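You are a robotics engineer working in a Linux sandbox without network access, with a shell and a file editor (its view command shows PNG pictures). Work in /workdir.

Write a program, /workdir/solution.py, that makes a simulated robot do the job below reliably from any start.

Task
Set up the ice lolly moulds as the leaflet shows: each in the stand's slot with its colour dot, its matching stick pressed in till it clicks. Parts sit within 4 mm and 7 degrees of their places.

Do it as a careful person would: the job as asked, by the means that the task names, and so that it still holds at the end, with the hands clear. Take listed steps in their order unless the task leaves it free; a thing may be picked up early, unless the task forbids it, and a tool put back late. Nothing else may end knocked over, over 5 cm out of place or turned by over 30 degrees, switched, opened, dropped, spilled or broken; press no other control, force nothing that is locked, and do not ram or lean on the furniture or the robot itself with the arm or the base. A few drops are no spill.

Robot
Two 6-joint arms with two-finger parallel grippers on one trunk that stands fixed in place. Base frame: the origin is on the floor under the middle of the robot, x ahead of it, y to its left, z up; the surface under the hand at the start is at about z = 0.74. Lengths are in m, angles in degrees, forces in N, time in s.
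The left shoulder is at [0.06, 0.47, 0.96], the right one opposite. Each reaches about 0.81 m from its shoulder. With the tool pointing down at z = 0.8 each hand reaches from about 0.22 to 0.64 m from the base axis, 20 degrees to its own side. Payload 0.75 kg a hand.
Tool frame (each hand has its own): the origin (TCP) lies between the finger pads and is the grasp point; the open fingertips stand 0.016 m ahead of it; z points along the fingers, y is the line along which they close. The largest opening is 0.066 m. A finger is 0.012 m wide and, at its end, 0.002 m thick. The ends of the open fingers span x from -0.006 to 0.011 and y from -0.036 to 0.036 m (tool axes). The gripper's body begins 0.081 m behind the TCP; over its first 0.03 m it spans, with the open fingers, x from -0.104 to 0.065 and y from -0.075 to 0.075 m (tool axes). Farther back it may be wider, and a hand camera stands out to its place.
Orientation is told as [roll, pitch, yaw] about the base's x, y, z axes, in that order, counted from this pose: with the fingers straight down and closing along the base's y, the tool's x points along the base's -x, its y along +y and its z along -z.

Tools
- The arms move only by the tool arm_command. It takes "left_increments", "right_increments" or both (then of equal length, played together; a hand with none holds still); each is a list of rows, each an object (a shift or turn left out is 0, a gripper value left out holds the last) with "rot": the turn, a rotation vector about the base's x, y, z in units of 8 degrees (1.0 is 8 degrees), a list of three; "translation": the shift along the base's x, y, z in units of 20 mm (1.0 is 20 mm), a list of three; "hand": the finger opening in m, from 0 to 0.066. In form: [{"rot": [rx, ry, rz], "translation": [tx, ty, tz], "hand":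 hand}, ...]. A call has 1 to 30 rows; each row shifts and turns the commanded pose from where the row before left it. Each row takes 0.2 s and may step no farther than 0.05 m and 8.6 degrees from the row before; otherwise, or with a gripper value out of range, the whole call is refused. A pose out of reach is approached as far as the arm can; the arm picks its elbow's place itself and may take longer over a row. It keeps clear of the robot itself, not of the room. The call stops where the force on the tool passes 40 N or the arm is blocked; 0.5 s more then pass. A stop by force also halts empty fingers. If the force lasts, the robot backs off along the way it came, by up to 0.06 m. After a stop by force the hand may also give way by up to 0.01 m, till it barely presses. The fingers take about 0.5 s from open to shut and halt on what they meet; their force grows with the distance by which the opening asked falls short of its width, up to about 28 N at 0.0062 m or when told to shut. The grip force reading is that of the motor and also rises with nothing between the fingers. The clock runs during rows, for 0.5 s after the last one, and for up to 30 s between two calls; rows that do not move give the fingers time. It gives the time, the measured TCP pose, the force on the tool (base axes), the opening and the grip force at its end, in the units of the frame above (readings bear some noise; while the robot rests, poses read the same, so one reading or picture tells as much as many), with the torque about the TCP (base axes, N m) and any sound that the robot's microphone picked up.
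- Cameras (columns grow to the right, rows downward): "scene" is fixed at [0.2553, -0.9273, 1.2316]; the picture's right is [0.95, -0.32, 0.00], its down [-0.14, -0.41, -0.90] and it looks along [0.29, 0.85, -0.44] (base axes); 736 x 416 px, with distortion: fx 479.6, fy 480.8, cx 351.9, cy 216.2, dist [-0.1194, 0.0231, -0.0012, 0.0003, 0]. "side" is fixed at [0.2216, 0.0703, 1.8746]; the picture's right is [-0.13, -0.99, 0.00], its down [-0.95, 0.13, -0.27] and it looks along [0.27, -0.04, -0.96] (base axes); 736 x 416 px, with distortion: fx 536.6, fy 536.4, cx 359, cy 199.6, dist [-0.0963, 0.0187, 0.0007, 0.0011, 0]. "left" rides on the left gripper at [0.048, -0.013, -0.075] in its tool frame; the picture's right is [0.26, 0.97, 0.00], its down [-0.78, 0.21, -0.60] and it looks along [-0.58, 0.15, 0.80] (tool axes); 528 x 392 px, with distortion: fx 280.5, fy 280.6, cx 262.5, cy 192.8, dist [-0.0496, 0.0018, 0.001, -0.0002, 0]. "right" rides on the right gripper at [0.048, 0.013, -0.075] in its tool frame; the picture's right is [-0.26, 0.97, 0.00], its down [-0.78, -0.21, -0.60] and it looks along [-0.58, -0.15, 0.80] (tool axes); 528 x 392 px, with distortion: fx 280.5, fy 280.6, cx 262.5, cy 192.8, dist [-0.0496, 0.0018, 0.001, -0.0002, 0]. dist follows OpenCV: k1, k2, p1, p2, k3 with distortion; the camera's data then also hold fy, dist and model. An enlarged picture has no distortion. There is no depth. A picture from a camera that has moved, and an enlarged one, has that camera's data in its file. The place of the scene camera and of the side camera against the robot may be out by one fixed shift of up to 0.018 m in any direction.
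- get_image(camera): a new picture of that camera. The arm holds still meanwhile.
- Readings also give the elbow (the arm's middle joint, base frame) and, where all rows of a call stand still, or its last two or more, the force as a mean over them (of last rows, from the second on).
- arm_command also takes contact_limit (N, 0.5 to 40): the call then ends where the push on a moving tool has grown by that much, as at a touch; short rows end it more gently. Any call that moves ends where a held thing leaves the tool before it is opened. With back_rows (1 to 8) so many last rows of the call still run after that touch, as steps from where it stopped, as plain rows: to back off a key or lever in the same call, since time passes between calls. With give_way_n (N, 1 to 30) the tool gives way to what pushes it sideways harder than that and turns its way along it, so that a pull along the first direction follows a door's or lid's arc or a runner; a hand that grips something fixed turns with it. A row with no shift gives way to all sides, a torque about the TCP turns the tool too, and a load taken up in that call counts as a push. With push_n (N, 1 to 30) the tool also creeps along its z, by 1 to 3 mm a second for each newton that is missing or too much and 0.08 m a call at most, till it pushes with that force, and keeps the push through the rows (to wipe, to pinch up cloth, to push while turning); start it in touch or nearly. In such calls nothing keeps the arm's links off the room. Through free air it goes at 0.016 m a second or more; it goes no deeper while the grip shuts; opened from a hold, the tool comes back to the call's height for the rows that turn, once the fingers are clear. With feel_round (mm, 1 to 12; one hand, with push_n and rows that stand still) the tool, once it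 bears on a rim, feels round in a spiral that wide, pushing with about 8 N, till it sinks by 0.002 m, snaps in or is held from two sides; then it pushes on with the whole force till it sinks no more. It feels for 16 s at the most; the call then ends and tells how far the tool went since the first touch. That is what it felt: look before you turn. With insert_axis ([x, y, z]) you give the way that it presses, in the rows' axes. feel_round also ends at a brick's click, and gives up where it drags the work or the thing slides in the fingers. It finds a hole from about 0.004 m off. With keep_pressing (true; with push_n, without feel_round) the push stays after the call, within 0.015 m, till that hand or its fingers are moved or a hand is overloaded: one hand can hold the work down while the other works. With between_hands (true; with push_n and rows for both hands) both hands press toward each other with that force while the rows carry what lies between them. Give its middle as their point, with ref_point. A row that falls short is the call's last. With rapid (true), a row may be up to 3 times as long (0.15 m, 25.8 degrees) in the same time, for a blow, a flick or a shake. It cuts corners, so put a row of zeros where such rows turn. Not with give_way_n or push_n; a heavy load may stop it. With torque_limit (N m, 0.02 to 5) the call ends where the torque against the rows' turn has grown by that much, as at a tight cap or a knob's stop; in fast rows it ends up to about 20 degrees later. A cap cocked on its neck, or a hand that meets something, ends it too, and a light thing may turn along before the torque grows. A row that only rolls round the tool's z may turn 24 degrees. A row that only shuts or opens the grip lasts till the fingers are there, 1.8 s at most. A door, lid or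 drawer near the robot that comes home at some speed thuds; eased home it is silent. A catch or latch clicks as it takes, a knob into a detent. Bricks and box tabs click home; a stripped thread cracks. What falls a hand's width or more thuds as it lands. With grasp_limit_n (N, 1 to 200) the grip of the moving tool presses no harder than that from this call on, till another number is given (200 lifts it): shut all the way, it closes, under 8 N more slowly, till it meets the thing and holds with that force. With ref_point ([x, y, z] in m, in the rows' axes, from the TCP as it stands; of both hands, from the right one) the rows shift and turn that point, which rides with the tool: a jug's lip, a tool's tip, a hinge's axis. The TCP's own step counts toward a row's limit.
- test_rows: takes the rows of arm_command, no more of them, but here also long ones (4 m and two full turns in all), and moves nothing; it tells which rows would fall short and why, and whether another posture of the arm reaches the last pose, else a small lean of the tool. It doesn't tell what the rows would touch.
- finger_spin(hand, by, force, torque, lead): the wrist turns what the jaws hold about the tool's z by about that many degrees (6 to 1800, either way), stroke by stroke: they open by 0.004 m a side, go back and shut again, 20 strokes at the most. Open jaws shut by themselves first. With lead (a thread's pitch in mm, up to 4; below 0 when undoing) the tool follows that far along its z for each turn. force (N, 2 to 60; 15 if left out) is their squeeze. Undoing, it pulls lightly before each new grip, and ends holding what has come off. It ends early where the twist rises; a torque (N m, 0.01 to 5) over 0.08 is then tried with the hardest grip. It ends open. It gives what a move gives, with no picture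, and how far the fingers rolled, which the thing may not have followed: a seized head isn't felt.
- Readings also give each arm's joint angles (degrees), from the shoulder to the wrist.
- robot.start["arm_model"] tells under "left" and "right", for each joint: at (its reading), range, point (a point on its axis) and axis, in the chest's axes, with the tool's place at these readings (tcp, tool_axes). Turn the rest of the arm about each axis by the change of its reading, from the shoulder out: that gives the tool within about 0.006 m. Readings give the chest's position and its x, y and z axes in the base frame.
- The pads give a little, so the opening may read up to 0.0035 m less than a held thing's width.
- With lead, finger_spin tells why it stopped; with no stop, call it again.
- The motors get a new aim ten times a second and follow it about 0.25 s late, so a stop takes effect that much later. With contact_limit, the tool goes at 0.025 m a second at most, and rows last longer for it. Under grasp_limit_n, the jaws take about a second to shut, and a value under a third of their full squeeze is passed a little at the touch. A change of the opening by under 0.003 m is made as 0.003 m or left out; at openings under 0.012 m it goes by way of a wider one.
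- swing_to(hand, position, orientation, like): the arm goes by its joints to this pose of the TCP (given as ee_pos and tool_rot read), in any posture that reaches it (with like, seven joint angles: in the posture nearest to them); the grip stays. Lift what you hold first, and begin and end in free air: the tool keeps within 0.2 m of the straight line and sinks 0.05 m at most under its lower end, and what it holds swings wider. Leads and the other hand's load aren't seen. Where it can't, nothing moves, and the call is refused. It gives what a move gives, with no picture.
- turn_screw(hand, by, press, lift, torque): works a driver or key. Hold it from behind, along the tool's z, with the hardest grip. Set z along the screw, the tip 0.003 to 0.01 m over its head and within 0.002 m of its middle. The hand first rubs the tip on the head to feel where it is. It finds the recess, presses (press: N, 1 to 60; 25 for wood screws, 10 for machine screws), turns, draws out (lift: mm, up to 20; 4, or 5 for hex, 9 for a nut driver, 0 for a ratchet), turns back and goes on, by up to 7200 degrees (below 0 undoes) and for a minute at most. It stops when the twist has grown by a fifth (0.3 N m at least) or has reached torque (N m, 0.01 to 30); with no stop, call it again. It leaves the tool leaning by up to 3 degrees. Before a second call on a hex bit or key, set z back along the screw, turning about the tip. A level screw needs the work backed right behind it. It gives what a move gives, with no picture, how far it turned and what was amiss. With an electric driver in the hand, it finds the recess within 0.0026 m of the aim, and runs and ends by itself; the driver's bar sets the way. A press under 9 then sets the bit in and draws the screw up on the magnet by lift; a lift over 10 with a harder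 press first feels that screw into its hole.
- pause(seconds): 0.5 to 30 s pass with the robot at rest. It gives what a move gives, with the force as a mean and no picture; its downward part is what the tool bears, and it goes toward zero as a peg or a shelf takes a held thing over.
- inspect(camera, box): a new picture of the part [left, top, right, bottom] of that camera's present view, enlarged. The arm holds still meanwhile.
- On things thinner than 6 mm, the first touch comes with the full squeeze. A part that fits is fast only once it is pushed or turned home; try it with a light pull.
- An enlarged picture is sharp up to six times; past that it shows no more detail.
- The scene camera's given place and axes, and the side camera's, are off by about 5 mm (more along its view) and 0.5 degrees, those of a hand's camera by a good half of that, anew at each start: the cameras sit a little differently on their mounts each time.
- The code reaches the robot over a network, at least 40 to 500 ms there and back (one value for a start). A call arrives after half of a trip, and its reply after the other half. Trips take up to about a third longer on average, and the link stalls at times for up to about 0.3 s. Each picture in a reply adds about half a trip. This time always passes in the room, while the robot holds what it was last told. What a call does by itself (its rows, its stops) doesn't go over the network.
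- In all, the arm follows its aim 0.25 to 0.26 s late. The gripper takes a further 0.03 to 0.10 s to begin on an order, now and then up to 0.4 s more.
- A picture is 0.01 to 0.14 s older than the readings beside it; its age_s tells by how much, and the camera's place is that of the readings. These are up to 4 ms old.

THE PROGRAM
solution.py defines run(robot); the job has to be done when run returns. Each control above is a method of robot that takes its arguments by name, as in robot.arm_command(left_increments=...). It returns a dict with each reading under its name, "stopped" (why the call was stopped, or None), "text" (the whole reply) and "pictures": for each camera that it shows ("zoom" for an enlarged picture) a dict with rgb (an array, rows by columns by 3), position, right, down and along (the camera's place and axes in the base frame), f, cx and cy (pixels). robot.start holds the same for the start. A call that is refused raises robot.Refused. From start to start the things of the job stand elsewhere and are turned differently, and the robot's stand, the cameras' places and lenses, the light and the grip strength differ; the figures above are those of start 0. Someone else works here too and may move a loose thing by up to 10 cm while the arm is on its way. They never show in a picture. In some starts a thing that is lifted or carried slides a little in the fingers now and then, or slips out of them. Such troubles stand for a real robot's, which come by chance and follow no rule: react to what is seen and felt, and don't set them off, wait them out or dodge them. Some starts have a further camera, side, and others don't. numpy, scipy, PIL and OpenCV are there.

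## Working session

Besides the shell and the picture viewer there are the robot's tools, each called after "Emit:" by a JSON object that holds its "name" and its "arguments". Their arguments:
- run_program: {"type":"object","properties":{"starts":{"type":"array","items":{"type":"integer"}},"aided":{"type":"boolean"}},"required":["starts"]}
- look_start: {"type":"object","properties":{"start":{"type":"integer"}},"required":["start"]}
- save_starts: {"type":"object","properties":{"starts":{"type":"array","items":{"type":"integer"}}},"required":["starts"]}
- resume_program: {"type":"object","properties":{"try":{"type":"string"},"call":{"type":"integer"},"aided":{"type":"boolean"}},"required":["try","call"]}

Start 0 reads:
t: 0.0
left_ee_pos: [0.3851, 0.1618, 0.9664]
left_tool_rot: [0.3, 0.5, -0.1]
left_contact_force: [0.2, 0.0, -0.2]
left_moment: [0.02, 0.03, 0.04]
left_opening: 0.0661
left_finger_force: 0.1
left_joint angles: [43.4, 19.4, 0.0, 81.6, 0.1, 79.6, 43.3]
left_elbow: [0.1731, 0.3628, 1.2229]
right_ee_pos: [0.3289, -0.1307, 1.0273]
right_tool_rot: [-0.5, 0.4, 0.1]
right_contact_force: [-0.4, 0.1, 0.2]
right_moment: [-0.01, 0.01, -0.02]
right_opening: 0.0661
right_finger_force: 0.0
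right_joint angles: [51.6, 15.0, 0.0, 76.4, 0.0, 89.2, 51.4]
right_elbow: [0.1439, -0.364, 1.2341]
chest position: [0.0, -0.0001, 0.9599]
chest axes: [[1.0, 0.0, 0.0], [0.0, 1.0, 0.0], [0.0, 0.0, 1.0]]
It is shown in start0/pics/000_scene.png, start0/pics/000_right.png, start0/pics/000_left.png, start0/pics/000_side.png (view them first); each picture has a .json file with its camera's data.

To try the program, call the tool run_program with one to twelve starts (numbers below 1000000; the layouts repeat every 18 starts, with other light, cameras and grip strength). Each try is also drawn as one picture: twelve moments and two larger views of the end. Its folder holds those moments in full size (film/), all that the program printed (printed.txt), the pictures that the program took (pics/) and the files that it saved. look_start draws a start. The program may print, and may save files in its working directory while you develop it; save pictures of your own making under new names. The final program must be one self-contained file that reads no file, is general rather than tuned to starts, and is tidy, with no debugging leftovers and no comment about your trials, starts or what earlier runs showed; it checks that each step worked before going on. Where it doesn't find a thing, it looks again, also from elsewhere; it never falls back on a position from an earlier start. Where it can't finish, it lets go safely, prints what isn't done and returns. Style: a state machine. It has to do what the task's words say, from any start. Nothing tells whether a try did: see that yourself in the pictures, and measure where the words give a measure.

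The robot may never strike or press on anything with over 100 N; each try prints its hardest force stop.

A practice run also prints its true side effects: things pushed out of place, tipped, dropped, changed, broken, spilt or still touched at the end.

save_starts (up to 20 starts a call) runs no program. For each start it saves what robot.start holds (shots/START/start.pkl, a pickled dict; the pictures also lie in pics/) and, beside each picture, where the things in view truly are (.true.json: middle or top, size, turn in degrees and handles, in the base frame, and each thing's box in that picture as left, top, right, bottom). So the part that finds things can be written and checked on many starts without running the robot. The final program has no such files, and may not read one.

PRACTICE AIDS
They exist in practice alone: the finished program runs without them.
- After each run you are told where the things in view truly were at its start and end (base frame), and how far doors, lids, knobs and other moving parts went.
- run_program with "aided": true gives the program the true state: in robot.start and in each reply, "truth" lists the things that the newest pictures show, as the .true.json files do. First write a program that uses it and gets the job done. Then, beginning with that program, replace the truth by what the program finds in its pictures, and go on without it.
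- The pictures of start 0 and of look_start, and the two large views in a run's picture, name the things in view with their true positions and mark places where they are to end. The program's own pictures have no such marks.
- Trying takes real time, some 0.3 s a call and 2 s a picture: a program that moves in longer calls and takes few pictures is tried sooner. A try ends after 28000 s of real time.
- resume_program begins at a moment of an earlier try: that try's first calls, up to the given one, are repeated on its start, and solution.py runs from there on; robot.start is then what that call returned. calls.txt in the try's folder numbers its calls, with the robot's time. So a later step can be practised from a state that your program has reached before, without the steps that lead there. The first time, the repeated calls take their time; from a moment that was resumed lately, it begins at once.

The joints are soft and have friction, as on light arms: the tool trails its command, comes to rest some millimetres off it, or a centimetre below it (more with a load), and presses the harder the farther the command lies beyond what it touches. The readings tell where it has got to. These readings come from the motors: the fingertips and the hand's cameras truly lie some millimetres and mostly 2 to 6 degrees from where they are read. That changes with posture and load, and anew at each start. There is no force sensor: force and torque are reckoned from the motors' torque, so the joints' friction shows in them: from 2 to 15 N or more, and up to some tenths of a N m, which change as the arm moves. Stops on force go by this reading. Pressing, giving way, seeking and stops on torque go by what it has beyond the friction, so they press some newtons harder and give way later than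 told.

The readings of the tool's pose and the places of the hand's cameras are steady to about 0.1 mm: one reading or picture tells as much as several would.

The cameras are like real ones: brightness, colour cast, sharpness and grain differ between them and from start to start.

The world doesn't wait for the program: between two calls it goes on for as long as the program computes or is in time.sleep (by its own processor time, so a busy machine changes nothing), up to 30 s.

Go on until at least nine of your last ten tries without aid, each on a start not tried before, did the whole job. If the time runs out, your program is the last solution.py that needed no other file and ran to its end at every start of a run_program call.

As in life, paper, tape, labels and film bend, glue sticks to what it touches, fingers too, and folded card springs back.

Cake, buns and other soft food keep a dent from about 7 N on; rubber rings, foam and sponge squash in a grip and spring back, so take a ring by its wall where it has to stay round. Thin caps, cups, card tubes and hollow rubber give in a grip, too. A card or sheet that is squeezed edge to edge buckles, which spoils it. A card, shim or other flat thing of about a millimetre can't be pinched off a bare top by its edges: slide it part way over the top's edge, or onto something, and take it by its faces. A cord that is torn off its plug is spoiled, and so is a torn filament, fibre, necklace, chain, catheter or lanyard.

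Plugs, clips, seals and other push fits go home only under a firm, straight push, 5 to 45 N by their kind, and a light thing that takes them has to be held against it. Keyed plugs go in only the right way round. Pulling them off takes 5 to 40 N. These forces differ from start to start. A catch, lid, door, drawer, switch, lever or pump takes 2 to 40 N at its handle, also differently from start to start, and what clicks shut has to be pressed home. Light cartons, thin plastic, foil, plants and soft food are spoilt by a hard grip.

```bash
cd /workdir; ls -laR . | head -50; cat start0/pics/*.json; nproc; free -g; python3 -c "import numpy, scipy, cv2, PIL; print(numpy.__version__, scipy.__version__, cv2.__version__, PIL.__version__)"; python3 --version
```

```text
.:
total 16
drwxr-xr-x  4 agent agent 4096 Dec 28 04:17 .
drwxr-xr-x 22 root  root  4096 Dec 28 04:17 ..
drwxr-xr-x  2 agent agent 4096 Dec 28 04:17 pics
drwxr-xr-x  3 agent agent 4096 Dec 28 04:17 start0

./pics:
total 8
drwxr-xr-x 2 agent agent 4096 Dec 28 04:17 .
drwxr-xr-x 4 agent agent 4096 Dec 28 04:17 ..

./start0:
total 12
drwxr-xr-x 3 agent agent 4096 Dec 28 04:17 .
drwxr-xr-x 4 agent agent 4096 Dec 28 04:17 ..
drwxr-xr-x 2 agent agent 4096 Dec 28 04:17 pics

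./start0/pics:
total 1396
drwxr-xr-x 2 agent agent   4096 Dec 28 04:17 .
drwxr-xr-x 3 agent agent   4096 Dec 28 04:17 ..
-rw-r--r-- 1 agent agent    275 Jan  1  1970 000_left.json
-rw-r--r-- 1 agent agent 254905 Jan  1  1970 000_left.png
-rw-r--r-- 1 agent agent    277 Jan  1  1970 000_right.json
-rw-r--r-- 1 agent agent 263941 Jan  1  1970 000_right.png
-rw-r--r-- 1 agent agent    276 Jan  1  1970 000_scene.json
-rw-r--r-- 1 agent agent 483514 Jan  1  1970 000_scene.png
-rw-r--r-- 1 agent agent    277 Jan  1  1970 000_side.json
-rw-r--r-- 1 agent agent 389942 Jan  1  1970 000_side.png
{"position": [0.3375, 0.1486, 1.0422], "right": [-0.2539, 0.9672, 0.0078], "down": [0.781, 0.2002, 0.5917], "along": [0.5707, 0.1563, -0.8062], "f": 280.5, "cx": 262.5, "cy": 192.8, "fy": 280.6, "dist": [-0.0496, 0.0018, 0.001, -0.0002, 0], "model": "radial", "age_s": 0.025}{"position": [0.2817, -0.1178, 1.1017], "right": [0.2545, 0.967, -0.0098], "down": [0.7801, -0.1993, 0.593], "along": [0.5715, -0.1586, -0.8051], "f": 280.5, "cx": 262.5, "cy": 192.8, "fy": 280.6, "dist": [-0.0496, 0.0018, 0.001, -0.0002, 0], "model": "radial", "age_s": 0.044}{"position": [0.2553, -0.9273, 1.2316], "right": [0.948, -0.3184, 0.0], "down": [-0.1389, -0.4137, -0.8998], "along": [0.2864, 0.853, -0.4364], "f": 479.6, "cx": 351.9, "cy": 216.2, "fy": 480.8, "dist": [-0.1194, 0.0231, -0.0012, 0.0003, 0], "model": "radial", "age_s": 0.073}{"position": [0.2216, 0.0703, 1.8746], "right": [-0.1349, -0.9909, 0.0], "down": [-0.9541, 0.1299, -0.2699], "along": [0.2674, -0.0364, -0.9629], "f": 536.6, "cx": 359.0, "cy": 199.6, "fy": 536.4, "dist": [-0.0963, 0.0187, 0.0007, 0.0011, 0], "model": "radial", "age_s": 0.073}2
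               total        used        free      shared  buff/cache   available
Mem:               3           0           3           0           0           3
Swap:              0           0           0
2.3.5 1.16.1 4.12.0 12.3.0
Python 3.13.15
```

View /workdir/start0/pics/000_scene.png

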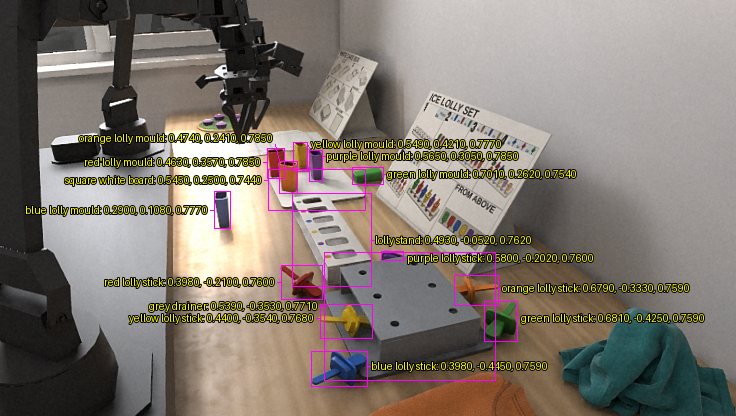

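View /workdir/start0/pics/000_side.png

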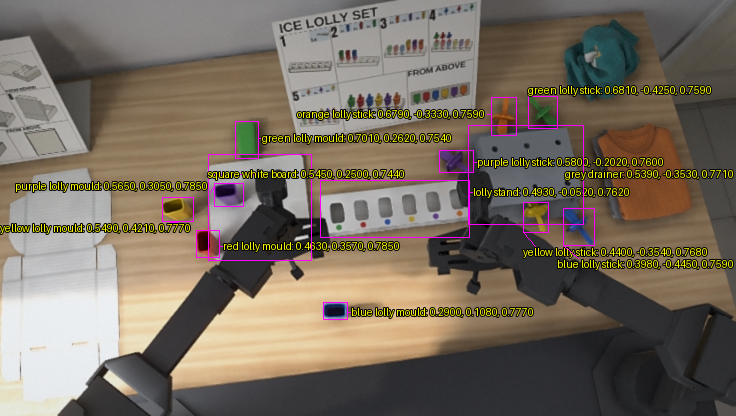

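View /workdir/start0/pics/000_left.png

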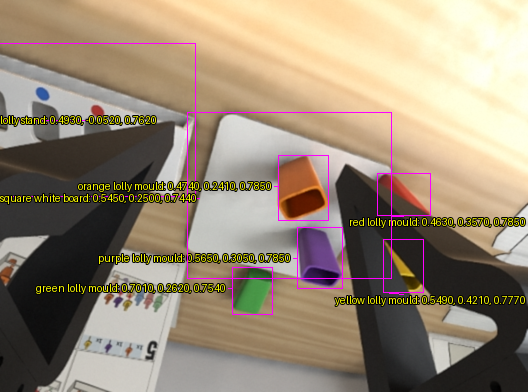

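View /workdir/start0/pics/000_right.png

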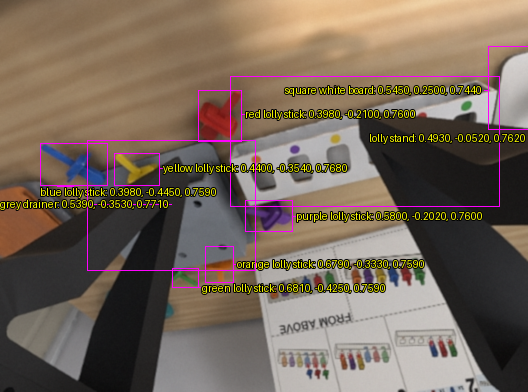

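Emit:
{"name": "save_starts", "arguments": {"starts": [0,1,2,3,4,5,6,7,8,9,10,11,12,13,14,15,16,17]}}

```text
shots/0: start.pkl, pics/000_scene.true.json, pics/000_right.true.json, pics/000_left.true.json, pics/000_side.true.json
shots/1: start.pkl, pics/000_scene.true.json, pics/000_right.true.json, pics/000_left.true.json, pics/000_side.true.json
shots/2: start.pkl, pics/000_scene.true.json, pics/000_right.true.json, pics/000_left.true.json, pics/000_side.true.json
shots/3: start.pkl, pics/000_scene.true.json, pics/000_right.true.json, pics/000_left.true.json, pics/000_side.true.json
shots/4: start.pkl, pics/000_scene.true.json, pics/000_right.true.json, pics/000_left.true.json, pics/000_side.true.json
shots/5: start.pkl, pics/000_scene.true.json, pics/000_right.true.json, pics/000_left.true.json, pics/000_side.true.json
shots/6: start.pkl, pics/000_scene.true.json, pics/000_right.true.json, pics/000_left.true.json, pics/000_side.true.json
shots/7: start.pkl, pics/000_scene.true.json, pics/000_right.true.json, pics/000_left.true.json, pics/000_side.true.json
shots/8: start.pkl, pics/000_scene.true.json, pics/000_right.true.json, pics/000_left.true.json, pics/000_side.true.json
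shots/9: start.pkl, pics/000_scene.true.json, pics/000_right.true.json, pics/000_left.true.json, pics/000_side.true.json
shots/10: start.pkl, pics/000_scene.true.json, pics/000_right.true.json, pics/000_left.true.json, pics/000_side.true.json
shots/11: start.pkl, pics/000_scene.true.json, pics/000_right.true.json, pics/000_left.true.json, pics/000_side.true.json
shots/12: start.pkl, pics/000_scene.true.json, pics/000_right.true.json, pics/000_left.true.json, pics/000_side.true.json
shots/13: start.pkl, pics/000_scene.true.json, pics/000_right.true.json, pics/000_left.true.json, pics/000_side.true.json
shots/14: start.pkl, pics/000_scene.true.json, pics/000_right.true.json, pics/000_left.true.json, pics/000_side.true.json
shots/15: start.pkl, pics/000_scene.true.json, pics/000_right.true.json, pics/000_left.true.json, pics/000_side.true.json
shots/16: start.pkl, pics/000_scene.true.json, pics/000_right.true.json, pics/000_left.true.json, pics/000_side.true.json
shots/17: start.pkl, pics/000_scene.true.json, pics/000_right.true.json, pics/000_left.true.json, pics/000_side.true.json
```

```bash
cd /workdir; ls -R shots/0 shots/1; cat shots/0/pics/000_scene.true.json; echo; python3 -c "
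import pickle
d=pickle.load(open('shots/0/start.pkl','rb'))
for k,v in d.items():
    if k=='pictures':
        for c,p in v.items(): print(c,{a:(b if a!='rgb' else b.shape) for a,b in p.items()})
    else: print(k,':',v)
"
```

```text
shots/0:
pics
start.pkl

shots/0/pics:
000_left.json
000_left.png
000_left.true.json
000_right.json
000_right.png
000_right.true.json
000_scene.json
000_scene.png
000_scene.true.json
000_side.json
000_side.png
000_side.true.json

shots/1:
pics
start.pkl

shots/1/pics:
000_left.json
000_left.png
000_left.true.json
000_right.json
000_right.png
000_right.true.json
000_scene.json
000_scene.png
000_scene.true.json
000_side.json
000_side.png
000_side.true.json
{"time_s": 0.0, "things": [{"name": "lolly stand", "centre": [0.493, -0.052, 0.762], "size": [0.328, 0.084, 0.044], "yaw": -91.0, "tilt": 0, "foot_top_z": [0.74, 0.784], "box": [292, 193, 371, 286]}, {"name": "red lolly mould", "centre": [0.463, 0.357, 0.785], "size": [0.031, 0.047, 0.075], "yaw": -90.0, "tilt": 0, "foot_top_z": [0.748, 0.823], "box": [267, 148, 284, 178]}, {"name": "orange lolly mould", "centre": [0.474, 0.241, 0.785], "size": [0.031, 0.047, 0.075], "yaw": -135.0, "tilt": 0, "foot_top_z": [0.748, 0.823], "box": [279, 161, 297, 193]}, {"name": "yellow lolly mould", "centre": [0.549, 0.421, 0.777], "size": [0.031, 0.047, 0.075], "yaw": -172.0, "tilt": 0, "foot_top_z": [0.74, 0.815], "box": [293, 142, 307, 171]}, {"name": "green lolly mould", "centre": [0.701, 0.262, 0.754], "size": [0.031, 0.047, 0.075], "yaw": 180.0, "tilt": 87, "foot_top_z": [0.737, 0.771], "box": [352, 167, 383, 184]}, {"name": "blue lolly mould", "centre": [0.29, 0.108, 0.777], "size": [0.031, 0.047, 0.075], "yaw": 174.0, "tilt": 0, "foot_top_z": [0.74, 0.815], "box": [214, 191, 230, 228]}, {"name": "purple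 lolly mould", "centre": [0.565, 0.305, 0.785], "size": [0.031, 0.047, 0.075], "yaw": 1.0, "tilt": 0, "foot_top_z": [0.748, 0.823], "box": [309, 150, 322, 181]}, {"name": "red lolly stick", "centre": [0.398, -0.21, 0.76], "size": [0.036, 0.052, 0.094], "yaw": -54.0, "tilt": 109, "foot_top_z": [0.728, 0.792], "box": [281, 265, 322, 299]}, {"name": "orange lolly stick", "centre": [0.679, -0.333, 0.759], "size": [0.036, 0.052, 0.094], "yaw": 162.0, "tilt": 97, "foot_top_z": [0.735, 0.783], "box": [454, 275, 498, 305]}, {"name": "yellow lolly stick", "centre": [0.44, -0.354, 0.768], "size": [0.036, 0.052, 0.094], "yaw": 1.0, "tilt": 109, "foot_top_z": [0.736, 0.8], "box": [320, 304, 372, 338]}, {"name": "green lolly stick", "centre": [0.681, -0.425, 0.759], "size": [0.036, 0.052, 0.094], "yaw": -148.0, "tilt": 97, "foot_top_z": [0.735, 0.783], "box": [484, 301, 517, 341]}, {"name": "blue lolly stick", "centre": [0.398, -0.445, 0.759], "size": [0.036, 0.052, 0.094], "yaw": 22.0, "tilt": 97, "foot_top_z": [0.735, 0.783], "box": [311, 351, 367, 386]}, {"name": "purple lolly stick", "centre": [0.58, -0.202, 0.76], "size": [0.036, 0.052, 0.094], "yaw": 37.0, "tilt": 109, "foot_top_z": [0.728, 0.792], "box": [381, 251, 403, 260]}, {"name": "square white board", "centre": [0.545, 0.25, 0.744], "size": [0.22, 0.22, 0.008], "yaw": -90.0, "tilt": 0, "foot_top_z": [0.74, 0.748], "box": [268, 169, 365, 210]}, {"name": "grey drainer", "centre": [0.539, -0.353, 0.771], "size": [0.22, 0.22, 0.062], "yaw": -91.0, "tilt": 0, "foot_top_z": [0.74, 0.802], "box": [324, 252, 495, 380]}]}
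stopped : None
text : t: 0.0
left_ee_pos: [0.3851, 0.1618, 0.9664]
left_tool_rot: [0.3, 0.5, -0.1]
left_contact_force: [0.2, 0.0, -0.2]
left_moment: [0.02, 0.03, 0.04]
left_opening: 0.0661
left_finger_force: 0.1
left_joint angles: [43.4, 19.4, 0.0, 81.6, 0.1, 79.6, 43.3]
left_elbow: [0.1731, 0.3628, 1.2229]
right_ee_pos: [0.3289, -0.1307, 1.0273]
right_tool_rot: [-0.5, 0.4, 0.1]
right_contact_force: [-0.4, 0.1, 0.2]
right_moment: [-0.01, 0.01, -0.02]
right_opening: 0.0661
right_finger_force: 0.0
right_joint angles: [51.6, 15.0, 0.0, 76.4, 0.0, 89.2, 51.4]
right_elbow: [0.1439, -0.364, 1.2341]
chest position: [0.0, -0.0001, 0.9599]
chest axes: [[1.0, 0.0, 0.0], [0.0, 1.0, 0.0], [0.0, 0.0, 1.0]]
t : 0.0
left_ee_pos : [0.3851, 0.1618, 0.9664]
left_tool_rot : [0.3, 0.5, -0.1]
left_contact_force : [0.2, 0.0, -0.2]
left_moment : [0.02, 0.03, 0.04]
left_opening : 0.0661
left_finger_force : 0.1
left_joint angles : [43.4, 19.4, 0.0, 81.6, 0.1, 79.6, 43.3]
left_elbow : [0.1731, 0.3628, 1.2229]
right_ee_pos : [0.3289, -0.1307, 1.0273]
right_tool_rot : [-0.5, 0.4, 0.1]
right_contact_force : [-0.4, 0.1, 0.2]
right_moment : [-0.01, 0.01, -0.02]
right_opening : 0.0661
right_finger_force : 0.0
right_joint angles : [51.6, 15.0, 0.0, 76.4, 0.0, 89.2, 51.4]
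right_elbow : [0.1439, -0.364, 1.2341]
chest position : [0.0, -0.0001, 0.9599]
chest axes : [[1.0, 0.0, 0.0], [0.0, 1.0, 0.0], [0.0, 0.0, 1.0]]
scene {'position': array([ 0.2553, -0.9273,  1.2316]), 'right': array([ 0.948 , -0.3184,  0.    ]), 'down': array([-0.1389, -0.4137, -0.8998]), 'along': array([ 0.2864,  0.853 , -0.4364]), 'f': 479.6, 'cx': 351.9, 'cy': 216.2, 'fy': 480.8, 'dist': array([-0.1194,  0.0231, -0.0012,  0.0003,  0.    ]), 'model': 'radial', 'age_s': 0.073, 'rgb': (416, 736, 3)}
right {'position': array([ 0.2817, -0.1178,  1.1017]), 'right': array([ 0.2545,  0.967 , -0.0098]), 'down': array([ 0.7801, -0.1993,  0.593 ]), 'along': array([ 0.5715, -0.1586, -0.8051]), 'f': 280.5, 'cx': 262.5, 'cy': 192.8, 'fy': 280.6, 'dist': array([-0.0496,  0.0018,  0.001 , -0.0002,  0.    ]), 'model': 'radial', 'age_s': 0.044, 'rgb': (392, 528, 3)}
left {'position': array([0.3375, 0.1486, 1.0422]), 'right': array([-0.2539,  0.9672,  0.0078]), 'down': array([0.781 , 0.2002, 0.5917]), 'along': array([ 0.5707,  0.1563, -0.8062]), 'f': 280.5, 'cx': 262.5, 'cy': 192.8, 'fy': 280.6, 'dist': array([-0.0496,  0.0018,  0.001 , -0.0002,  0.    ]), 'model': 'radial', 'age_s': 0.025, 'rgb': (392, 528, 3)}
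side {'position': array([0.2216, 0.0703, 1.8746]), 'right': array([-0.1349, -0.9909,  0.    ]), 'down': array([-0.9541,  0.1299, -0.2699]), 'along': array([ 0.2674, -0.0364, -0.9629]), 'f': 536.6, 'cx': 359.0, 'cy': 199.6, 'fy': 536.4, 'dist': array([-0.0963,  0.0187,  0.0007,  0.0011,  0.    ]), 'model': 'radial', 'age_s': 0.073, 'rgb': (416, 736, 3)}
arm_model : {'left': {'at': [43.42, 19.35, 0.0, 81.61, 0.11, 79.63, 43.28], 'range': [[-175.0, 175.0], [-104.0, 70.0], [0.0, 0.0], [2.0, 178.0], [-175.0, 175.0], [-105.0, 126.0], [-175.0, 175.0]], 'point': [[0.06, 0.47, -0.048], [0.06, 0.47, 0.0], [0.06, 0.47, 0.0], [0.173, 0.363, 0.2633], [0.3156, 0.2281, 0.2253], [0.3869, 0.1606, 0.2062], [0.386, 0.1612, 0.1015]], 'axis': [[0.0, 0.0, -1.0], [0.6873, 0.7263, 0.0], [0.0, 0.0, 0.0], [0.6873, 0.7263, 0.0], [-0.7131, 0.6748, 0.1902], [0.6871, 0.7266, -0.0019], [0.0089, -0.0058, 0.9999]], 'slides': [False, False, False, False, False, False, False], 'tcp': [0.3852, 0.1618, 0.0065], 'tool_axes': [[-1.0, 0.0012, 0.0081], [0.0013, 1.0, 0.0058], [-0.0081, 0.0058, -1.0]]}, 'right': {'at': [51.6, 15.03, 0.0, 76.38, 0.03, 89.22, 51.43], 'range': [[-175.0, 175.0], [-104.0, 70.0], [0.0, 0.0], [2.0, 178.0], [-175.0, 175.0], [-105.0, 126.0], [-175.0, 175.0]], 'point': [[0.06, -0.47, -0.0481], [0.06, -0.47, 0.0], [0.06, -0.47, 0.0], [0.144, -0.364, 0.2743], [0.2682, -0.2073, 0.2694], [0.3303, -0.1289, 0.2669], [0.3295, -0.1298, 0.1622]], 'axis': [[0.0, 0.0, 1.0], [-0.7837, 0.6211, 0.0], [0.0, 0.0, 0.0], [-0.7837, 0.6211, 0.0], [0.6209, 0.7835, -0.0246], [-0.7837, 0.6211, 0.0005], [-0.0073, -0.0083, -0.9999]], 'slides': [False, False, False, False, False, False, False], 'tcp': [0.3289, -0.1306, 0.0672], 'tool_axes': [[-1.0, -0.0022, 0.0065], [-0.0022, 1.0, -0.0083], [-0.0065, -0.0083, -0.9999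]]}}
```

```bash
cd /workdir; cat > show.py <<'EOF'
import json,glob,sys
for s in range(18):
    th={}
    for f in glob.glob(f'shots/{s}/pics/*.true.json'):
        for t in json.load(open(f))['things']: th[t['name']]=t
    print('start',s,[f.split('_')[-1] for f in glob.glob(f'shots/{s}/pics/*.png')])
    for n,t in sorted(th.items(), key=lambda x:x[0].split()[-1]):
        print('   %-22s'%n,t['centre'],t['size'],t['yaw'],t['tilt'],t['foot_top_z'], {k:v for k,v in t.items() if k not in ('name','centre','size','yaw','tilt','foot_top_z','box')} or '')
EOF
python3 show.py
```

```text
start 0 ['scene.png', 'left.png', 'right.png', 'side.png']
   square white board     [0.545, 0.25, 0.744] [0.22, 0.22, 0.008] -90.0 0 [0.74, 0.748] 
   grey drainer           [0.539, -0.353, 0.771] [0.22, 0.22, 0.062] -91.0 0 [0.74, 0.802] 
   red lolly mould        [0.463, 0.357, 0.785] [0.031, 0.047, 0.075] -90.0 0 [0.748, 0.823] 
   orange lolly mould     [0.474, 0.241, 0.785] [0.031, 0.047, 0.075] -135.0 0 [0.748, 0.823] 
   yellow lolly mould     [0.549, 0.421, 0.777] [0.031, 0.047, 0.075] -172.0 0 [0.74, 0.815] 
   green lolly mould      [0.701, 0.262, 0.754] [0.031, 0.047, 0.075] 180.0 87 [0.737, 0.771] 
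   blue lolly mould       [0.29, 0.108, 0.777] [0.031, 0.047, 0.075] 174.0 0 [0.74, 0.815] 
   purple lolly mould     [0.565, 0.305, 0.785] [0.031, 0.047, 0.075] 1.0 0 [0.748, 0.823] 
   lolly stand            [0.493, -0.052, 0.762] [0.328, 0.084, 0.044] -91.0 0 [0.74, 0.784] 
   red lolly stick        [0.398, -0.21, 0.76] [0.036, 0.052, 0.094] -54.0 109 [0.728, 0.792] 
   orange lolly stick     [0.679, -0.333, 0.759] [0.036, 0.052, 0.094] 162.0 97 [0.735, 0.783] 
   yellow lolly stick     [0.44, -0.354, 0.768] [0.036, 0.052, 0.094] 1.0 109 [0.736, 0.8] 
   green lolly stick      [0.681, -0.425, 0.759] [0.036, 0.052, 0.094] -148.0 97 [0.735, 0.783] 
   blue lolly stick       [0.398, -0.445, 0.759] [0.036, 0.052, 0.094] 22.0 97 [0.735, 0.783] 
   purple lolly stick     [0.58, -0.202, 0.76] [0.036, 0.052, 0.094] 37.0 109 [0.728, 0.792] 
start 1 ['scene.png', 'left.png', 'right.png', 'side.png']
   square white board     [0.532, 0.352, 0.744] [0.22, 0.22, 0.008] -87.0 0 [0.74, 0.748] 
   grey drainer           [0.527, -0.251, 0.771] [0.22, 0.22, 0.062] -88.0 0 [0.74, 0.802] 
   red lolly mould        [0.578, 0.437, 0.785] [0.031, 0.047, 0.075] -39.0 0 [0.748, 0.823] 
   orange lolly mould     [0.447, 0.343, 0.785] [0.031, 0.047, 0.075] 60.0 0 [0.748, 0.823] 
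   yellow lolly mould     [0.596, 0.264, 0.785] [0.031, 0.047, 0.075] -24.0 0 [0.748, 0.823] 
   green lolly mould      [0.628, 0.544, 0.777] [0.031, 0.047, 0.075] -109.0 0 [0.74, 0.815] 
   blue lolly mould       [0.373, 0.202, 0.777] [0.031, 0.047, 0.075] -138.0 0 [0.74, 0.815] 
   purple lolly mould     [0.744, 0.35, 0.777] [0.031, 0.047, 0.075] 133.0 0 [0.74, 0.815] 
   lolly stand            [0.481, 0.05, 0.762] [0.328, 0.084, 0.044] -92.0 0 [0.74, 0.784] 
   red lolly stick        [0.422, -0.175, 0.768] [0.036, 0.052, 0.094] 83.0 115 [0.732, 0.804] 
   orange lolly stick     [0.386, -0.267, 0.759] [0.036, 0.052, 0.094] 14.0 97 [0.735, 0.783] 
   yellow lolly stick     [0.668, -0.257, 0.759] [0.036, 0.052, 0.094] 149.0 97 [0.735, 0.783] 
   green lolly stick      [0.628, -0.376, 0.76] [0.036, 0.052, 0.094] -97.0 109 [0.728, 0.792] 
   blue lolly stick       [0.499, -0.396, 0.768] [0.036, 0.052, 0.094] -86.0 67 [0.732, 0.805] 
   purple lolly stick     [0.604, -0.117, 0.764] [0.036, 0.052, 0.094] 34.0 114 [0.725, 0.804] 
   folded orange t-shirt  [0.505, -0.525, 0.771] [0.189, 0.229, 0.021] -89.0 0 [0.761, 0.782] 
start 2 ['scene.png', 'left.png', 'right.png', 'side.png']
   square white board     [0.545, 0.35, 0.744] [0.22, 0.22, 0.008] -90.0 0 [0.74, 0.748] 
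   grey drainer           [0.542, -0.252, 0.771] [0.22, 0.22, 0.062] -94.0 0 [0.74, 0.802] 
   red lolly mould        [0.514, 0.304, 0.785] [0.031, 0.047, 0.075] 66.0 0 [0.748, 0.823] 
   orange lolly mould     [0.307, 0.369, 0.777] [0.031, 0.047, 0.075] -68.0 0 [0.74, 0.815] 
   yellow lolly mould     [0.596, 0.325, 0.785] [0.031, 0.047, 0.075] 51.0 0 [0.748, 0.823] 
   green lolly mould      [0.635, 0.406, 0.785] [0.031, 0.047, 0.075] 151.0 0 [0.748, 0.823] 
   blue lolly mould       [0.567, 0.546, 0.777] [0.031, 0.047, 0.075] 99.0 0 [0.74, 0.815] 
   purple lolly mould     [0.568, 0.203, 0.777] [0.031, 0.047, 0.075] -4.0 0 [0.74, 0.815] 
   lolly stand            [0.495, 0.05, 0.762] [0.328, 0.084, 0.044] -90.0 0 [0.74, 0.784] 
   red lolly stick        [0.688, -0.285, 0.76] [0.036, 0.052, 0.094] -75.0 109 [0.728, 0.792] 
   orange lolly stick     [0.407, -0.284, 0.76] [0.036, 0.052, 0.094] 139.0 109 [0.728, 0.792] 
   yellow lolly stick     [0.663, -0.383, 0.759] [0.036, 0.052, 0.094] 168.0 98 [0.735, 0.783] 
   green lolly stick      [0.414, -0.196, 0.759] [0.036, 0.052, 0.094] 0.0 97 [0.735, 0.783] 
   blue lolly stick       [0.628, -0.111, 0.759] [0.036, 0.052, 0.094] -49.0 98 [0.735, 0.783] 
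   purple lolly stick     [0.537, -0.389, 0.76] [0.036, 0.052, 0.094] 171.0 109 [0.728, 0.792] 
   folded orange t-shirt  [0.484, -0.523, 0.771] [0.189, 0.229, 0.021] -92.0 0 [0.761, 0.782] 
start 3 ['scene.png', 'left.png', 'right.png', 'side.png']
   square white board     [0.545, 0.35, 0.744] [0.22, 0.22, 0.008] -90.0 0 [0.74, 0.748] 
   red lolly mould        [0.439, 0.535, 0.777] [0.031, 0.047, 0.075] 100.0 0 [0.74, 0.815] 
   orange lolly mould     [0.371, 0.342, 0.754] [0.031, 0.047, 0.075] -162.0 87 [0.737, 0.771] 
   yellow lolly mould     [0.623, 0.359, 0.785] [0.031, 0.047, 0.075] 107.0 0 [0.748, 0.823] 
   green lolly mould      [0.576, 0.211, 0.777] [0.031, 0.047, 0.075] 105.0 0 [0.74, 0.815] 
   blue lolly mould       [0.689, 0.5, 0.777] [0.031, 0.047, 0.075] -170.0 0 [0.74, 0.815] 
   purple lolly mould     [0.382, 0.259, 0.754] [0.031, 0.047, 0.075] 172.0 87 [0.737, 0.771] 
   lolly stand            [0.495, 0.05, 0.762] [0.328, 0.084, 0.044] -90.0 0 [0.74, 0.784] 
   red lolly stick        [0.439, -0.188, 0.768] [0.036, 0.052, 0.094] -110.0 110 [0.735, 0.801] 
   orange lolly stick     [0.438, -0.39, 0.758] [0.036, 0.052, 0.094] 91.0 80 [0.732, 0.784] 
   yellow lolly stick     [0.578, -0.048, 0.767] [0.036, 0.052, 0.094] -3.0 116 [0.724, 0.811] 
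   green lolly stick      [0.652, -0.276, 0.768] [0.036, 0.052, 0.094] -149.0 109 [0.736, 0.8] 
   blue lolly stick       [0.459, -0.258, 0.768] [0.036, 0.052, 0.094] 31.0 109 [0.736, 0.8] 
   purple lolly stick     [0.521, -0.359, 0.803] [0.036, 0.052, 0.094] -29.0 4 [0.754, 0.852] 
start 4 ['scene.png', 'left.png', 'right.png', 'side.png']
   grey drainer           [0.545, -0.35, 0.771] [0.22, 0.22, 0.062] -90.0 0 [0.74, 0.802] 
   red lolly mould        [0.689, 0.254, 0.754] [0.031, 0.047, 0.075] -27.0 87 [0.737, 0.771] 
   orange lolly mould     [0.593, 0.41, 0.777] [0.031, 0.047, 0.075] 156.0 0 [0.74, 0.815] 
   yellow lolly mould     [0.555, 0.176, 0.785] [0.031, 0.047, 0.075] -144.0 0 [0.748, 0.823] 
   green lolly mould      [0.545, 0.416, 0.762] [0.031, 0.047, 0.075] -20.0 87 [0.737, 0.787] 
   blue lolly mould       [0.368, 0.158, 0.754] [0.031, 0.047, 0.075] -159.0 87 [0.737, 0.771] 
   purple lolly mould     [0.372, 0.327, 0.754] [0.031, 0.047, 0.075] -39.0 87 [0.737, 0.771] 
   lolly stand            [0.495, -0.05, 0.762] [0.328, 0.084, 0.044] -90.0 0 [0.74, 0.784] 
   red lolly stick        [0.399, -0.175, 0.76] [0.036, 0.052, 0.094] -61.0 109 [0.728, 0.792] 
   orange lolly stick     [0.614, -0.128, 0.76] [0.036, 0.052, 0.094] -9.0 109 [0.728, 0.792] 
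   yellow lolly stick     [0.402, -0.273, 0.76] [0.036, 0.052, 0.094] 127.0 109 [0.728, 0.792] 
   green lolly stick      [0.465, -0.503, 0.76] [0.036, 0.052, 0.094] 155.0 109 [0.728, 0.792] 
   blue lolly stick       [0.618, -0.395, 0.768] [0.036, 0.052, 0.094] -165.0 109 [0.736, 0.8] 
   purple lolly stick     [0.674, -0.339, 0.759] [0.036, 0.052, 0.094] -165.0 97 [0.735, 0.783] 
start 5 ['scene.png', 'left.png', 'right.png', 'side.png']
   square white board     [0.545, 0.25, 0.744] [0.22, 0.22, 0.008] -90.0 0 [0.74, 0.748] 
   grey drainer           [0.546, -0.363, 0.771] [0.22, 0.22, 0.062] -91.0 0 [0.74, 0.802] 
   red lolly mould        [0.58, 0.189, 0.785] [0.031, 0.047, 0.075] 26.0 0 [0.748, 0.823] 
   orange lolly mould     [0.618, 0.103, 0.777] [0.031, 0.047, 0.075] -73.0 0 [0.74, 0.815] 
   yellow lolly mould     [0.452, 0.173, 0.785] [0.031, 0.047, 0.075] 93.0 0 [0.748, 0.823] 
   green lolly mould      [0.33, 0.158, 0.777] [0.031, 0.047, 0.075] -126.0 0 [0.74, 0.815] 
   blue lolly mould       [0.312, 0.304, 0.777] [0.031, 0.047, 0.075] -148.0 0 [0.74, 0.815] 
   purple lolly mould     [0.446, 0.446, 0.777] [0.031, 0.047, 0.075] 73.0 0 [0.74, 0.815] 
   lolly stand            [0.456, -0.053, 0.762] [0.328, 0.084, 0.044] -82.0 0 [0.74, 0.784] 
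   red lolly stick        [0.687, -0.334, 0.76] [0.036, 0.052, 0.094] -70.0 109 [0.728, 0.792] 
   orange lolly stick     [0.555, -0.027, 0.76] [0.036, 0.052, 0.094] 37.0 109 [0.728, 0.792] 
   yellow lolly stick     [0.441, -0.496, 0.76] [0.036, 0.052, 0.094] 140.0 109 [0.728, 0.792] 
   green lolly stick      [0.403, -0.355, 0.76] [0.036, 0.052, 0.094] -158.0 109 [0.728, 0.792] 
   blue lolly stick       [0.498, -0.362, 0.804] [0.036, 0.052, 0.094] -91.0 0 [0.757, 0.851] 
   purple lolly stick     [0.677, -0.466, 0.76] [0.036, 0.052, 0.094] 19.0 109 [0.728, 0.792] 
start 6 ['scene.png', 'left.png', 'right.png', 'side.png']
   grey drainer           [0.535, -0.246, 0.771] [0.22, 0.22, 0.062] -90.0 0 [0.74, 0.802] 
   red lolly mould        [0.477, 0.371, 0.785] [0.031, 0.047, 0.075] -45.0 0 [0.748, 0.823] 
   orange lolly mould     [0.419, 0.51, 0.777] [0.031, 0.047, 0.075] 112.0 0 [0.74, 0.815] 
   yellow lolly mould     [0.457, 0.296, 0.785] [0.031, 0.047, 0.075] 115.0 0 [0.748, 0.823] 
   green lolly mould      [0.689, 0.483, 0.754] [0.031, 0.047, 0.075] 53.0 87 [0.737, 0.771] 
   blue lolly mould       [0.748, 0.407, 0.777] [0.031, 0.047, 0.075] -39.0 0 [0.74, 0.815] 
   purple lolly mould     [0.534, 0.264, 0.785] [0.031, 0.047, 0.075] -122.0 0 [0.748, 0.823] 
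   lolly stand            [0.486, 0.054, 0.762] [0.328, 0.084, 0.044] -90.0 0 [0.74, 0.784] 
   red lolly stick        [0.577, -0.039, 0.76] [0.036, 0.052, 0.094] 158.0 109 [0.728, 0.792] 
   orange lolly stick     [0.402, -0.303, 0.76] [0.036, 0.052, 0.094] -135.0 109 [0.728, 0.792] 
   yellow lolly stick     [0.558, -0.399, 0.76] [0.036, 0.052, 0.094] -25.0 109 [0.728, 0.792] 
   green lolly stick      [0.383, -0.112, 0.76] [0.036, 0.052, 0.094] 157.0 109 [0.728, 0.792] 
   blue lolly stick       [0.441, -0.195, 0.768] [0.036, 0.052, 0.094] 4.0 109 [0.736, 0.8] 
   purple lolly stick     [0.638, -0.336, 0.768] [0.036, 0.052, 0.094] -124.0 114 [0.733, 0.804] 
   folded orange t-shirt  [0.505, -0.525, 0.771] [0.189, 0.229, 0.021] -89.0 0 [0.761, 0.782] 
   folded grey t-shirt    [0.515, -0.521, 0.75] [0.189, 0.229, 0.021] -91.0 0 [0.738, 0.762] 
start 7 ['scene.png', 'left.png', 'right.png', 'side.png']
   square white board     [0.545, 0.35, 0.744] [0.22, 0.22, 0.008] -90.0 0 [0.74, 0.748] 
   grey drainer           [0.545, -0.25, 0.771] [0.22, 0.22, 0.062] -90.0 0 [0.74, 0.802] Traceback (most recent call last):
  File "/workdir/show.py", line 8, in <module>
    print('   %-22s'%n,t['centre'],t['size'],t['yaw'],t['tilt'],t['foot_top_z'], {k:v for k,v in t.items() if k not in ('name','centre','size','yaw','tilt','foot_top_z','box')} or '')
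                                   ~^^^^^^^^
KeyError: 'size'
```

```bash
cd /workdir; cat > show.py <<'EOF'
import json,glob,sys
for s in range(7,18):
    th={}
    for f in glob.glob(f'shots/{s}/pics/*.true.json'):
        for t in json.load(open(f))['things']: th[t['name']]=t
    print('start',s)
    for n,t in sorted(th.items(), key=lambda x:x[0].split()[-1]):
        if 'shirt' in n: continue
        if 'size' not in t: print(t); continue
        print('  %-14s'%n.replace('lolly ',''),*t['centre'],t['yaw'],t['tilt'],t['foot_top_z'][0], {k:v for k,v in t.items() if k not in ('name','centre','size','yaw','tilt','foot_top_z','box')} or '')
EOF
python3 show.py
cat > mont.py <<'EOF'
import pickle,sys,numpy as np
from PIL import Image
def load(s): return pickle.load(open(f'shots/{s}/start.pkl','rb'))
for cam in ('side','scene'):
  for k in range(3):
    ims=[load(s)['pictures'][cam]['rgb'] for s in range(6*k,6*k+6)]
    M=np.vstack([np.hstack(ims[i:i+2]) for i in (0,2,4)])
    Image.fromarray(M).save(f'pics/m_{cam}_{k}.png')
for s in range(18):
    p=load(s)['pictures']
    print(s,[(c,p[c]['position'].round(2).tolist(),p[c]['f'],p[c]['rgb'].shape[:2]) for c in ('scene','side')], p['left']['f'])
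EOF
python3 mont.py
```

```text
start 7
  square white board 0.545 0.35 0.744 -90.0 0 0.74 
  grey drainer   0.545 -0.25 0.771 -90.0 0 0.74 
{'name': 'white cake box right back ear', 'centre': [0.473, 0.7, 0.741], 'handles': [[0.494, 0.704, 0.741]], 'moves': 'turns', 'axis': [0.0, -1.0, 0.0], 'pivot': [0.446, 0.699, 0.741], 'now': 0.0, 'shut_open': [90.0, 0.0], 'box': [496, 112, 539, 158]}
  red mould      0.615 0.585 0.777 -120.0 0 0.74 
  orange mould   0.606 0.342 0.785 -124.0 0 0.748 
  yellow mould   0.38 0.459 0.777 -48.0 0 0.74 
  green mould    0.646 0.511 0.754 83.0 87 0.737 
  blue mould     0.55 0.254 0.785 96.0 0 0.748 
  purple mould   0.386 0.28 0.754 0.0 87 0.737 
  stand          0.494 0.046 0.762 -88.0 0 0.74 
  red stick      0.638 -0.294 0.768 -121.0 109 0.736 
  orange stick   0.421 -0.19 0.76 174.0 109 0.728 
  yellow stick   0.421 -0.302 0.76 163.0 109 0.728 
  green stick    0.595 -0.096 0.759 -80.0 97 0.735 
  blue stick     0.558 -0.383 0.764 -158.0 114 0.725 
  purple stick   0.578 0.032 0.76 151.0 109 0.728 
start 8
  grey drainer   0.545 -0.2 0.771 -90.0 0 0.74 
  red mould      0.517 0.617 0.777 89.0 0 0.74 
  orange mould   0.592 0.599 0.777 -7.0 0 0.74 
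  yellow mould   0.585 0.416 0.785 -24.0 0 0.748 
  green mould    0.579 0.256 0.777 -152.0 0 0.74 
  blue mould     0.701 0.402 0.754 35.0 87 0.737 
  purple mould   0.461 0.314 0.785 -155.0 0 0.748 
  stand          0.48 0.098 0.762 -88.0 0 0.74 
  red stick      0.649 -0.213 0.768 -95.0 109 0.736 
  orange stick   0.58 -0.053 0.76 159.0 109 0.728 
  yellow stick   0.58 -0.357 0.76 139.0 109 0.728 
  green stick    0.409 -0.178 0.764 -106.0 114 0.725 
  blue stick     0.565 0.117 0.76 158.0 109 0.728 
  purple stick   0.683 -0.3 0.76 -41.0 109 0.728 
start 9
  square white board 0.545 0.25 0.744 -90.0 0 0.74 
  grey drainer   0.506 -0.348 0.771 -91.0 0 0.74 
  leaflet        0.789 -0.041 0.873 -89.0 0 0.74 
  red mould      0.475 0.422 0.777 96.0 0 0.74 
  orange mould   0.371 0.352 0.754 -17.0 87 0.737 
  yellow mould   0.61 0.257 0.785 106.0 0 0.748 
  green mould    0.55 0.318 0.785 119.0 0 0.748 
  blue mould     0.374 0.158 0.777 -51.0 0 0.74 
  purple mould   0.508 0.204 0.785 128.0 0 0.748 
  stand          0.486 -0.053 0.762 -86.0 0 0.74 
  red stick      0.647 -0.453 0.76 -84.0 109 0.728 
  orange stick   0.374 -0.27 0.764 -100.0 104 0.731 
  yellow stick   0.636 -0.35 0.759 -148.0 97 0.735 
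  green stick    0.375 -0.404 0.759 -15.0 97 0.735 
  blue stick     0.457 -0.487 0.76 -39.0 109 0.728 
  purple stick   0.612 -0.06 0.76 -115.0 109 0.728 
start 10
  grey drainer   0.526 -0.247 0.771 -87.0 0 0.74 
  red mould      0.608 0.522 0.777 144.0 0 0.74 
  orange mould   0.469 0.501 0.754 143.0 87 0.737 
  yellow mould   0.346 0.239 0.777 -17.0 0 0.74 
  green mould    0.605 0.358 0.785 -127.0 0 0.748 
  blue mould     0.379 0.293 0.754 -38.0 87 0.737 
  purple mould   0.646 0.204 0.777 162.0 0 0.74 
  stand          0.46 0.049 0.762 -87.0 0 0.74 
  red stick      0.44 -0.192 0.768 -72.0 109 0.736 
  orange stick   0.683 -0.311 0.76 -58.0 109 0.728 
  yellow stick   0.617 -0.072 0.76 -38.0 109 0.728 
  green stick    0.387 -0.087 0.759 36.0 99 0.734 
  blue stick     0.442 -0.379 0.759 107.0 97 0.735 
  purple stick   0.518 -0.393 0.76 166.0 109 0.728 
start 11
  square white board 0.536 0.269 0.744 -86.0 0 0.74 
  grey drainer   0.513 -0.346 0.771 -91.0 0 0.74 
  red mould      0.34 0.273 0.777 139.0 0 0.74 
  orange mould   0.469 0.228 0.785 166.0 0 0.748 
  yellow mould   0.499 0.351 0.785 139.0 0 0.748 
  green mould    0.78 0.233 0.777 -131.0 0 0.74 
  blue mould     0.605 0.112 0.777 -90.0 0 0.74 
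  purple mould   0.703 0.338 0.777 170.0 0 0.74 
  stand          0.47 -0.045 0.762 -91.0 0 0.74 
  red stick      0.36 -0.364 0.76 -164.0 109 0.728 
  orange stick   0.374 -0.222 0.76 16.0 109 0.728 
  yellow stick   0.648 -0.284 0.764 66.0 114 0.724 
  green stick    0.597 -0.482 0.76 -129.0 109 0.728 
  blue stick     0.554 -0.182 0.76 66.0 109 0.728 
  purple stick   0.64 -0.382 0.759 179.0 97 0.735 
start 12
  square white board 0.576 0.32 0.744 -96.0 0 0.74 
  grey drainer   0.589 -0.3 0.771 -89.0 0 0.74 
  red mould      0.626 0.394 0.785 108.0 0 0.748 
  orange mould   0.429 0.328 0.754 -6.0 87 0.737 
  yellow mould   0.533 0.335 0.785 -87.0 0 0.748 
  green mould    0.524 0.273 0.785 -24.0 0 0.748 
  blue mould     0.751 0.326 0.754 170.0 87 0.737 
  purple mould   0.593 0.217 0.785 -7.0 0 0.748 
  stand          0.551 0.01 0.762 -90.0 0 0.74 
  red stick      0.457 -0.384 0.76 -175.0 109 0.728 
  orange stick   0.453 -0.071 0.76 -34.0 109 0.728 
  yellow stick   0.447 -0.195 0.76 50.0 109 0.728 
  green stick    0.704 -0.128 0.76 -170.0 109 0.728 
  blue stick     0.692 -0.345 0.768 -159.0 109 0.736 
  purple stick   0.454 -0.285 0.76 137.0 109 0.728 
start 13
  square white board 0.534 0.356 0.744 -93.0 0 0.74 
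  grey drainer   0.51 -0.259 0.771 -94.0 0 0.74 
  red mould      0.36 0.436 0.754 9.0 87 0.737 
  orange mould   0.699 0.437 0.777 10.0 0 0.74 
  yellow mould   0.51 0.252 0.785 -90.0 0 0.748 
  green mould    0.605 0.254 0.785 112.0 0 0.748 
  blue mould     0.553 0.541 0.777 29.0 0 0.74 
  purple mould   0.445 0.286 0.785 -141.0 0 0.748 
  stand          0.474 0.049 0.762 -95.0 0 0.74 
  red stick      0.648 -0.361 0.76 50.0 109 0.728 
  orange stick   0.644 -0.235 0.759 -24.0 68 0.721 
  yellow stick   0.413 -0.382 0.759 112.0 97 0.735 
  green stick    0.377 -0.252 0.76 126.0 109 0.728 
  blue stick     0.615 0.036 0.76 -15.0 109 0.728 
  purple stick   0.579 -0.073 0.76 115.0 109 0.728 
start 14
  square white board 0.545 0.4 0.744 -90.0 0 0.74 
  grey drainer   0.54 -0.213 0.771 -93.0 0 0.74 
  red mould      0.496 0.537 0.777 -108.0 0 0.74 
  orange mould   0.598 0.251 0.777 135.0 0 0.74 
  yellow mould   0.627 0.569 0.777 -70.0 0 0.74 
  green mould    0.645 0.491 0.785 -25.0 0 0.748 
  blue mould     0.375 0.516 0.754 -6.0 87 0.737 
  purple mould   0.473 0.363 0.785 178.0 0 0.748 
  stand          0.47 0.104 0.762 -89.0 0 0.74 
  red stick      0.547 -0.353 0.759 145.0 98 0.735 
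  orange stick   0.365 -0.001 0.76 153.0 109 0.728 
  yellow stick   0.434 -0.294 0.768 -71.0 116 0.732 
  green stick    0.678 -0.235 0.76 -39.0 109 0.728 
  blue stick     0.596 0.009 0.76 -137.0 109 0.728 
  purple stick   0.616 -0.368 0.76 -97.0 109 0.728 
start 15
  grey drainer   0.537 -0.201 0.771 -93.0 0 0.74 
  red mould      0.403 0.495 0.777 -49.0 0 0.74 
  orange mould   0.615 0.474 0.785 -176.0 0 0.748 
  yellow mould   0.357 0.323 0.777 -139.0 0 0.74 
  green mould    0.734 0.552 0.777 -133.0 0 0.74 
  blue mould     0.476 0.323 0.785 100.0 0 0.748 
  purple mould   0.534 0.502 0.785 -160.0 0 0.748 
  stand          0.478 0.106 0.762 -92.0 0 0.74 
  red stick      0.392 -0.176 0.76 95.0 109 0.728 
  orange stick   0.673 -0.303 0.759 -156.0 98 0.735 
  yellow stick   0.413 -0.314 0.76 96.0 109 0.728 
  green stick    0.68 -0.182 0.76 -8.0 109 0.728 
  blue stick     0.612 0.124 0.76 37.0 109 0.728 
  purple stick   0.523 -0.351 0.77 -177.0 55 0.719 
start 16
  grey drainer   0.545 -0.35 0.771 -90.0 0 0.74 
  red mould      0.549 0.184 0.785 -55.0 0 0.748 
  orange mould   0.413 0.175 0.777 156.0 0 0.74 
  yellow mould   0.303 0.157 0.777 111.0 0 0.74 
  green mould    0.378 0.378 0.777 -99.0 0 0.74 
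  blue mould     0.492 0.255 0.785 97.0 0 0.748 
  purple mould   0.716 0.344 0.777 -150.0 0 0.74 
  stand          0.483 -0.042 0.762 -90.0 0 0.74 
  red stick      0.68 -0.459 0.76 12.0 109 0.728 
  orange stick   0.377 -0.157 0.76 167.0 109 0.728 
  yellow stick   0.677 -0.352 0.76 -36.0 109 0.728 
  green stick    0.491 -0.5 0.76 160.0 109 0.728 
  blue stick     0.398 -0.427 0.76 -152.0 109 0.728 
  purple stick   0.415 -0.313 0.759 14.0 97 0.735 
start 17
  square white board 0.545 0.4 0.744 -90.0 0 0.74 
  grey drainer   0.51 -0.195 0.771 -89.0 0 0.74 
  leaflet        0.779 0.079 0.873 -87.0 0 0.74 
  red mould      0.378 0.306 0.777 180.0 0 0.74 
  orange mould   0.462 0.326 0.785 -123.0 0 0.748 
  yellow mould   0.511 0.469 0.785 67.0 0 0.748 
  green mould    0.665 0.555 0.777 48.0 0 0.74 
  blue mould     0.651 0.353 0.785 -81.0 0 0.748 
  purple mould   0.309 0.38 0.777 66.0 0 0.74 
  stand          0.502 0.105 0.762 -96.0 0 0.74 
  red stick      0.41 -0.257 0.768 -10.0 109 0.736 
  orange stick   0.602 -0.193 0.768 102.0 109 0.736 
  yellow stick   0.486 -0.334 0.76 -177.0 109 0.728 
  green stick    0.369 -0.144 0.76 87.0 109 0.728 
  blue stick     0.397 0.006 0.76 -91.0 109 0.728 
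  purple stick   0.593 0.053 0.76 -1.0 109 0.728 
0 [('scene', [0.26, -0.93, 1.23], 479.6, (416, 736)), ('side', [0.22, 0.07, 1.87], 536.6, (416, 736))] 280.5
1 [('scene', [0.08, 0.88, 1.2], 529.6, (416, 736)), ('side', [0.17, 0.09, 1.84], 536.6, (416, 736))] 280.5
2 [('scene', [0.26, 1.01, 1.15], 528.7, (416, 736)), ('side', [0.06, 0.1, 2.21], 536.6, (416, 736))] 280.5
3 [('scene', [0.13, 0.95, 1.1], 525.3, (416, 736)), ('side', [0.22, -0.01, 1.87], 536.6, (416, 736))] 280.5
4 [('scene', [0.25, -0.96, 1.15], 482.5, (416, 736)), ('side', [0.25, -0.22, 1.85], 454.7, (416, 736))] 280.5
5 [('scene', [0.04, -0.87, 1.28], 529.6, (416, 736)), ('side', [0.06, 0.1, 2.21], 536.6, (416, 736))] 280.5
6 [('scene', [-0.03, -1.1, 1.31], 529.6, (416, 736)), ('side', [0.19, -0.01, 1.84], 536.6, (416, 736))] 280.5
7 [('scene', [0.18, 1.04, 1.14], 529.6, (416, 736)), ('side', [0.18, 0.03, 1.9], 493.4, (416, 736))] 280.5
8 [('scene', [0.1, 0.94, 1.33], 491.5, (416, 736)), ('side', [0.21, 0.1, 1.89], 536.6, (416, 736))] 280.5
9 [('scene', [0.16, -0.92, 1.15], 524.1, (416, 736)), ('side', [0.21, -0.07, 1.85], 536.6, (416, 736))] 280.5
10 [('scene', [0.08, -0.83, 1.18], 529.6, (416, 736)), ('side', [0.2, 0.09, 1.89], 487.7, (416, 736))] 280.5
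11 [('scene', [0.16, -0.86, 1.29], 477.7, (416, 736)), ('side', [0.23, -0.19, 1.81], 405.2, (416, 736))] 280.5
12 [('scene', [0.06, -1.58, 1.19], 529.6, (416, 736)), ('side', [0.33, -0.26, 1.79], 411.9, (416, 736))] 280.5
13 [('scene', [0.24, 0.99, 1.25], 507.7, (416, 736)), ('side', [0.08, 0.23, 1.84], 507.7, (416, 736))] 280.5
14 [('scene', [0.31, -0.81, 1.33], 450.5, (416, 736)), ('side', [0.36, 0.18, 1.91], 462.4, (416, 736))] 280.5
15 [('scene', [0.11, -1.11, 1.48], 529.6, (416, 736)), ('side', [0.47, -0.02, 1.93], 367.1, (416, 736))] 280.5
16 [('scene', [0.3, -1.04, 1.1], 529.6, (416, 736)), ('side', [0.57, 0.02, 1.9], 381.3, (416, 736))] 280.5
17 [('scene', [0.03, 0.96, 1.27], 529.6, (416, 736)), ('side', [0.16, -0.15, 1.86], 463.8, (416, 736))] 280.5
```

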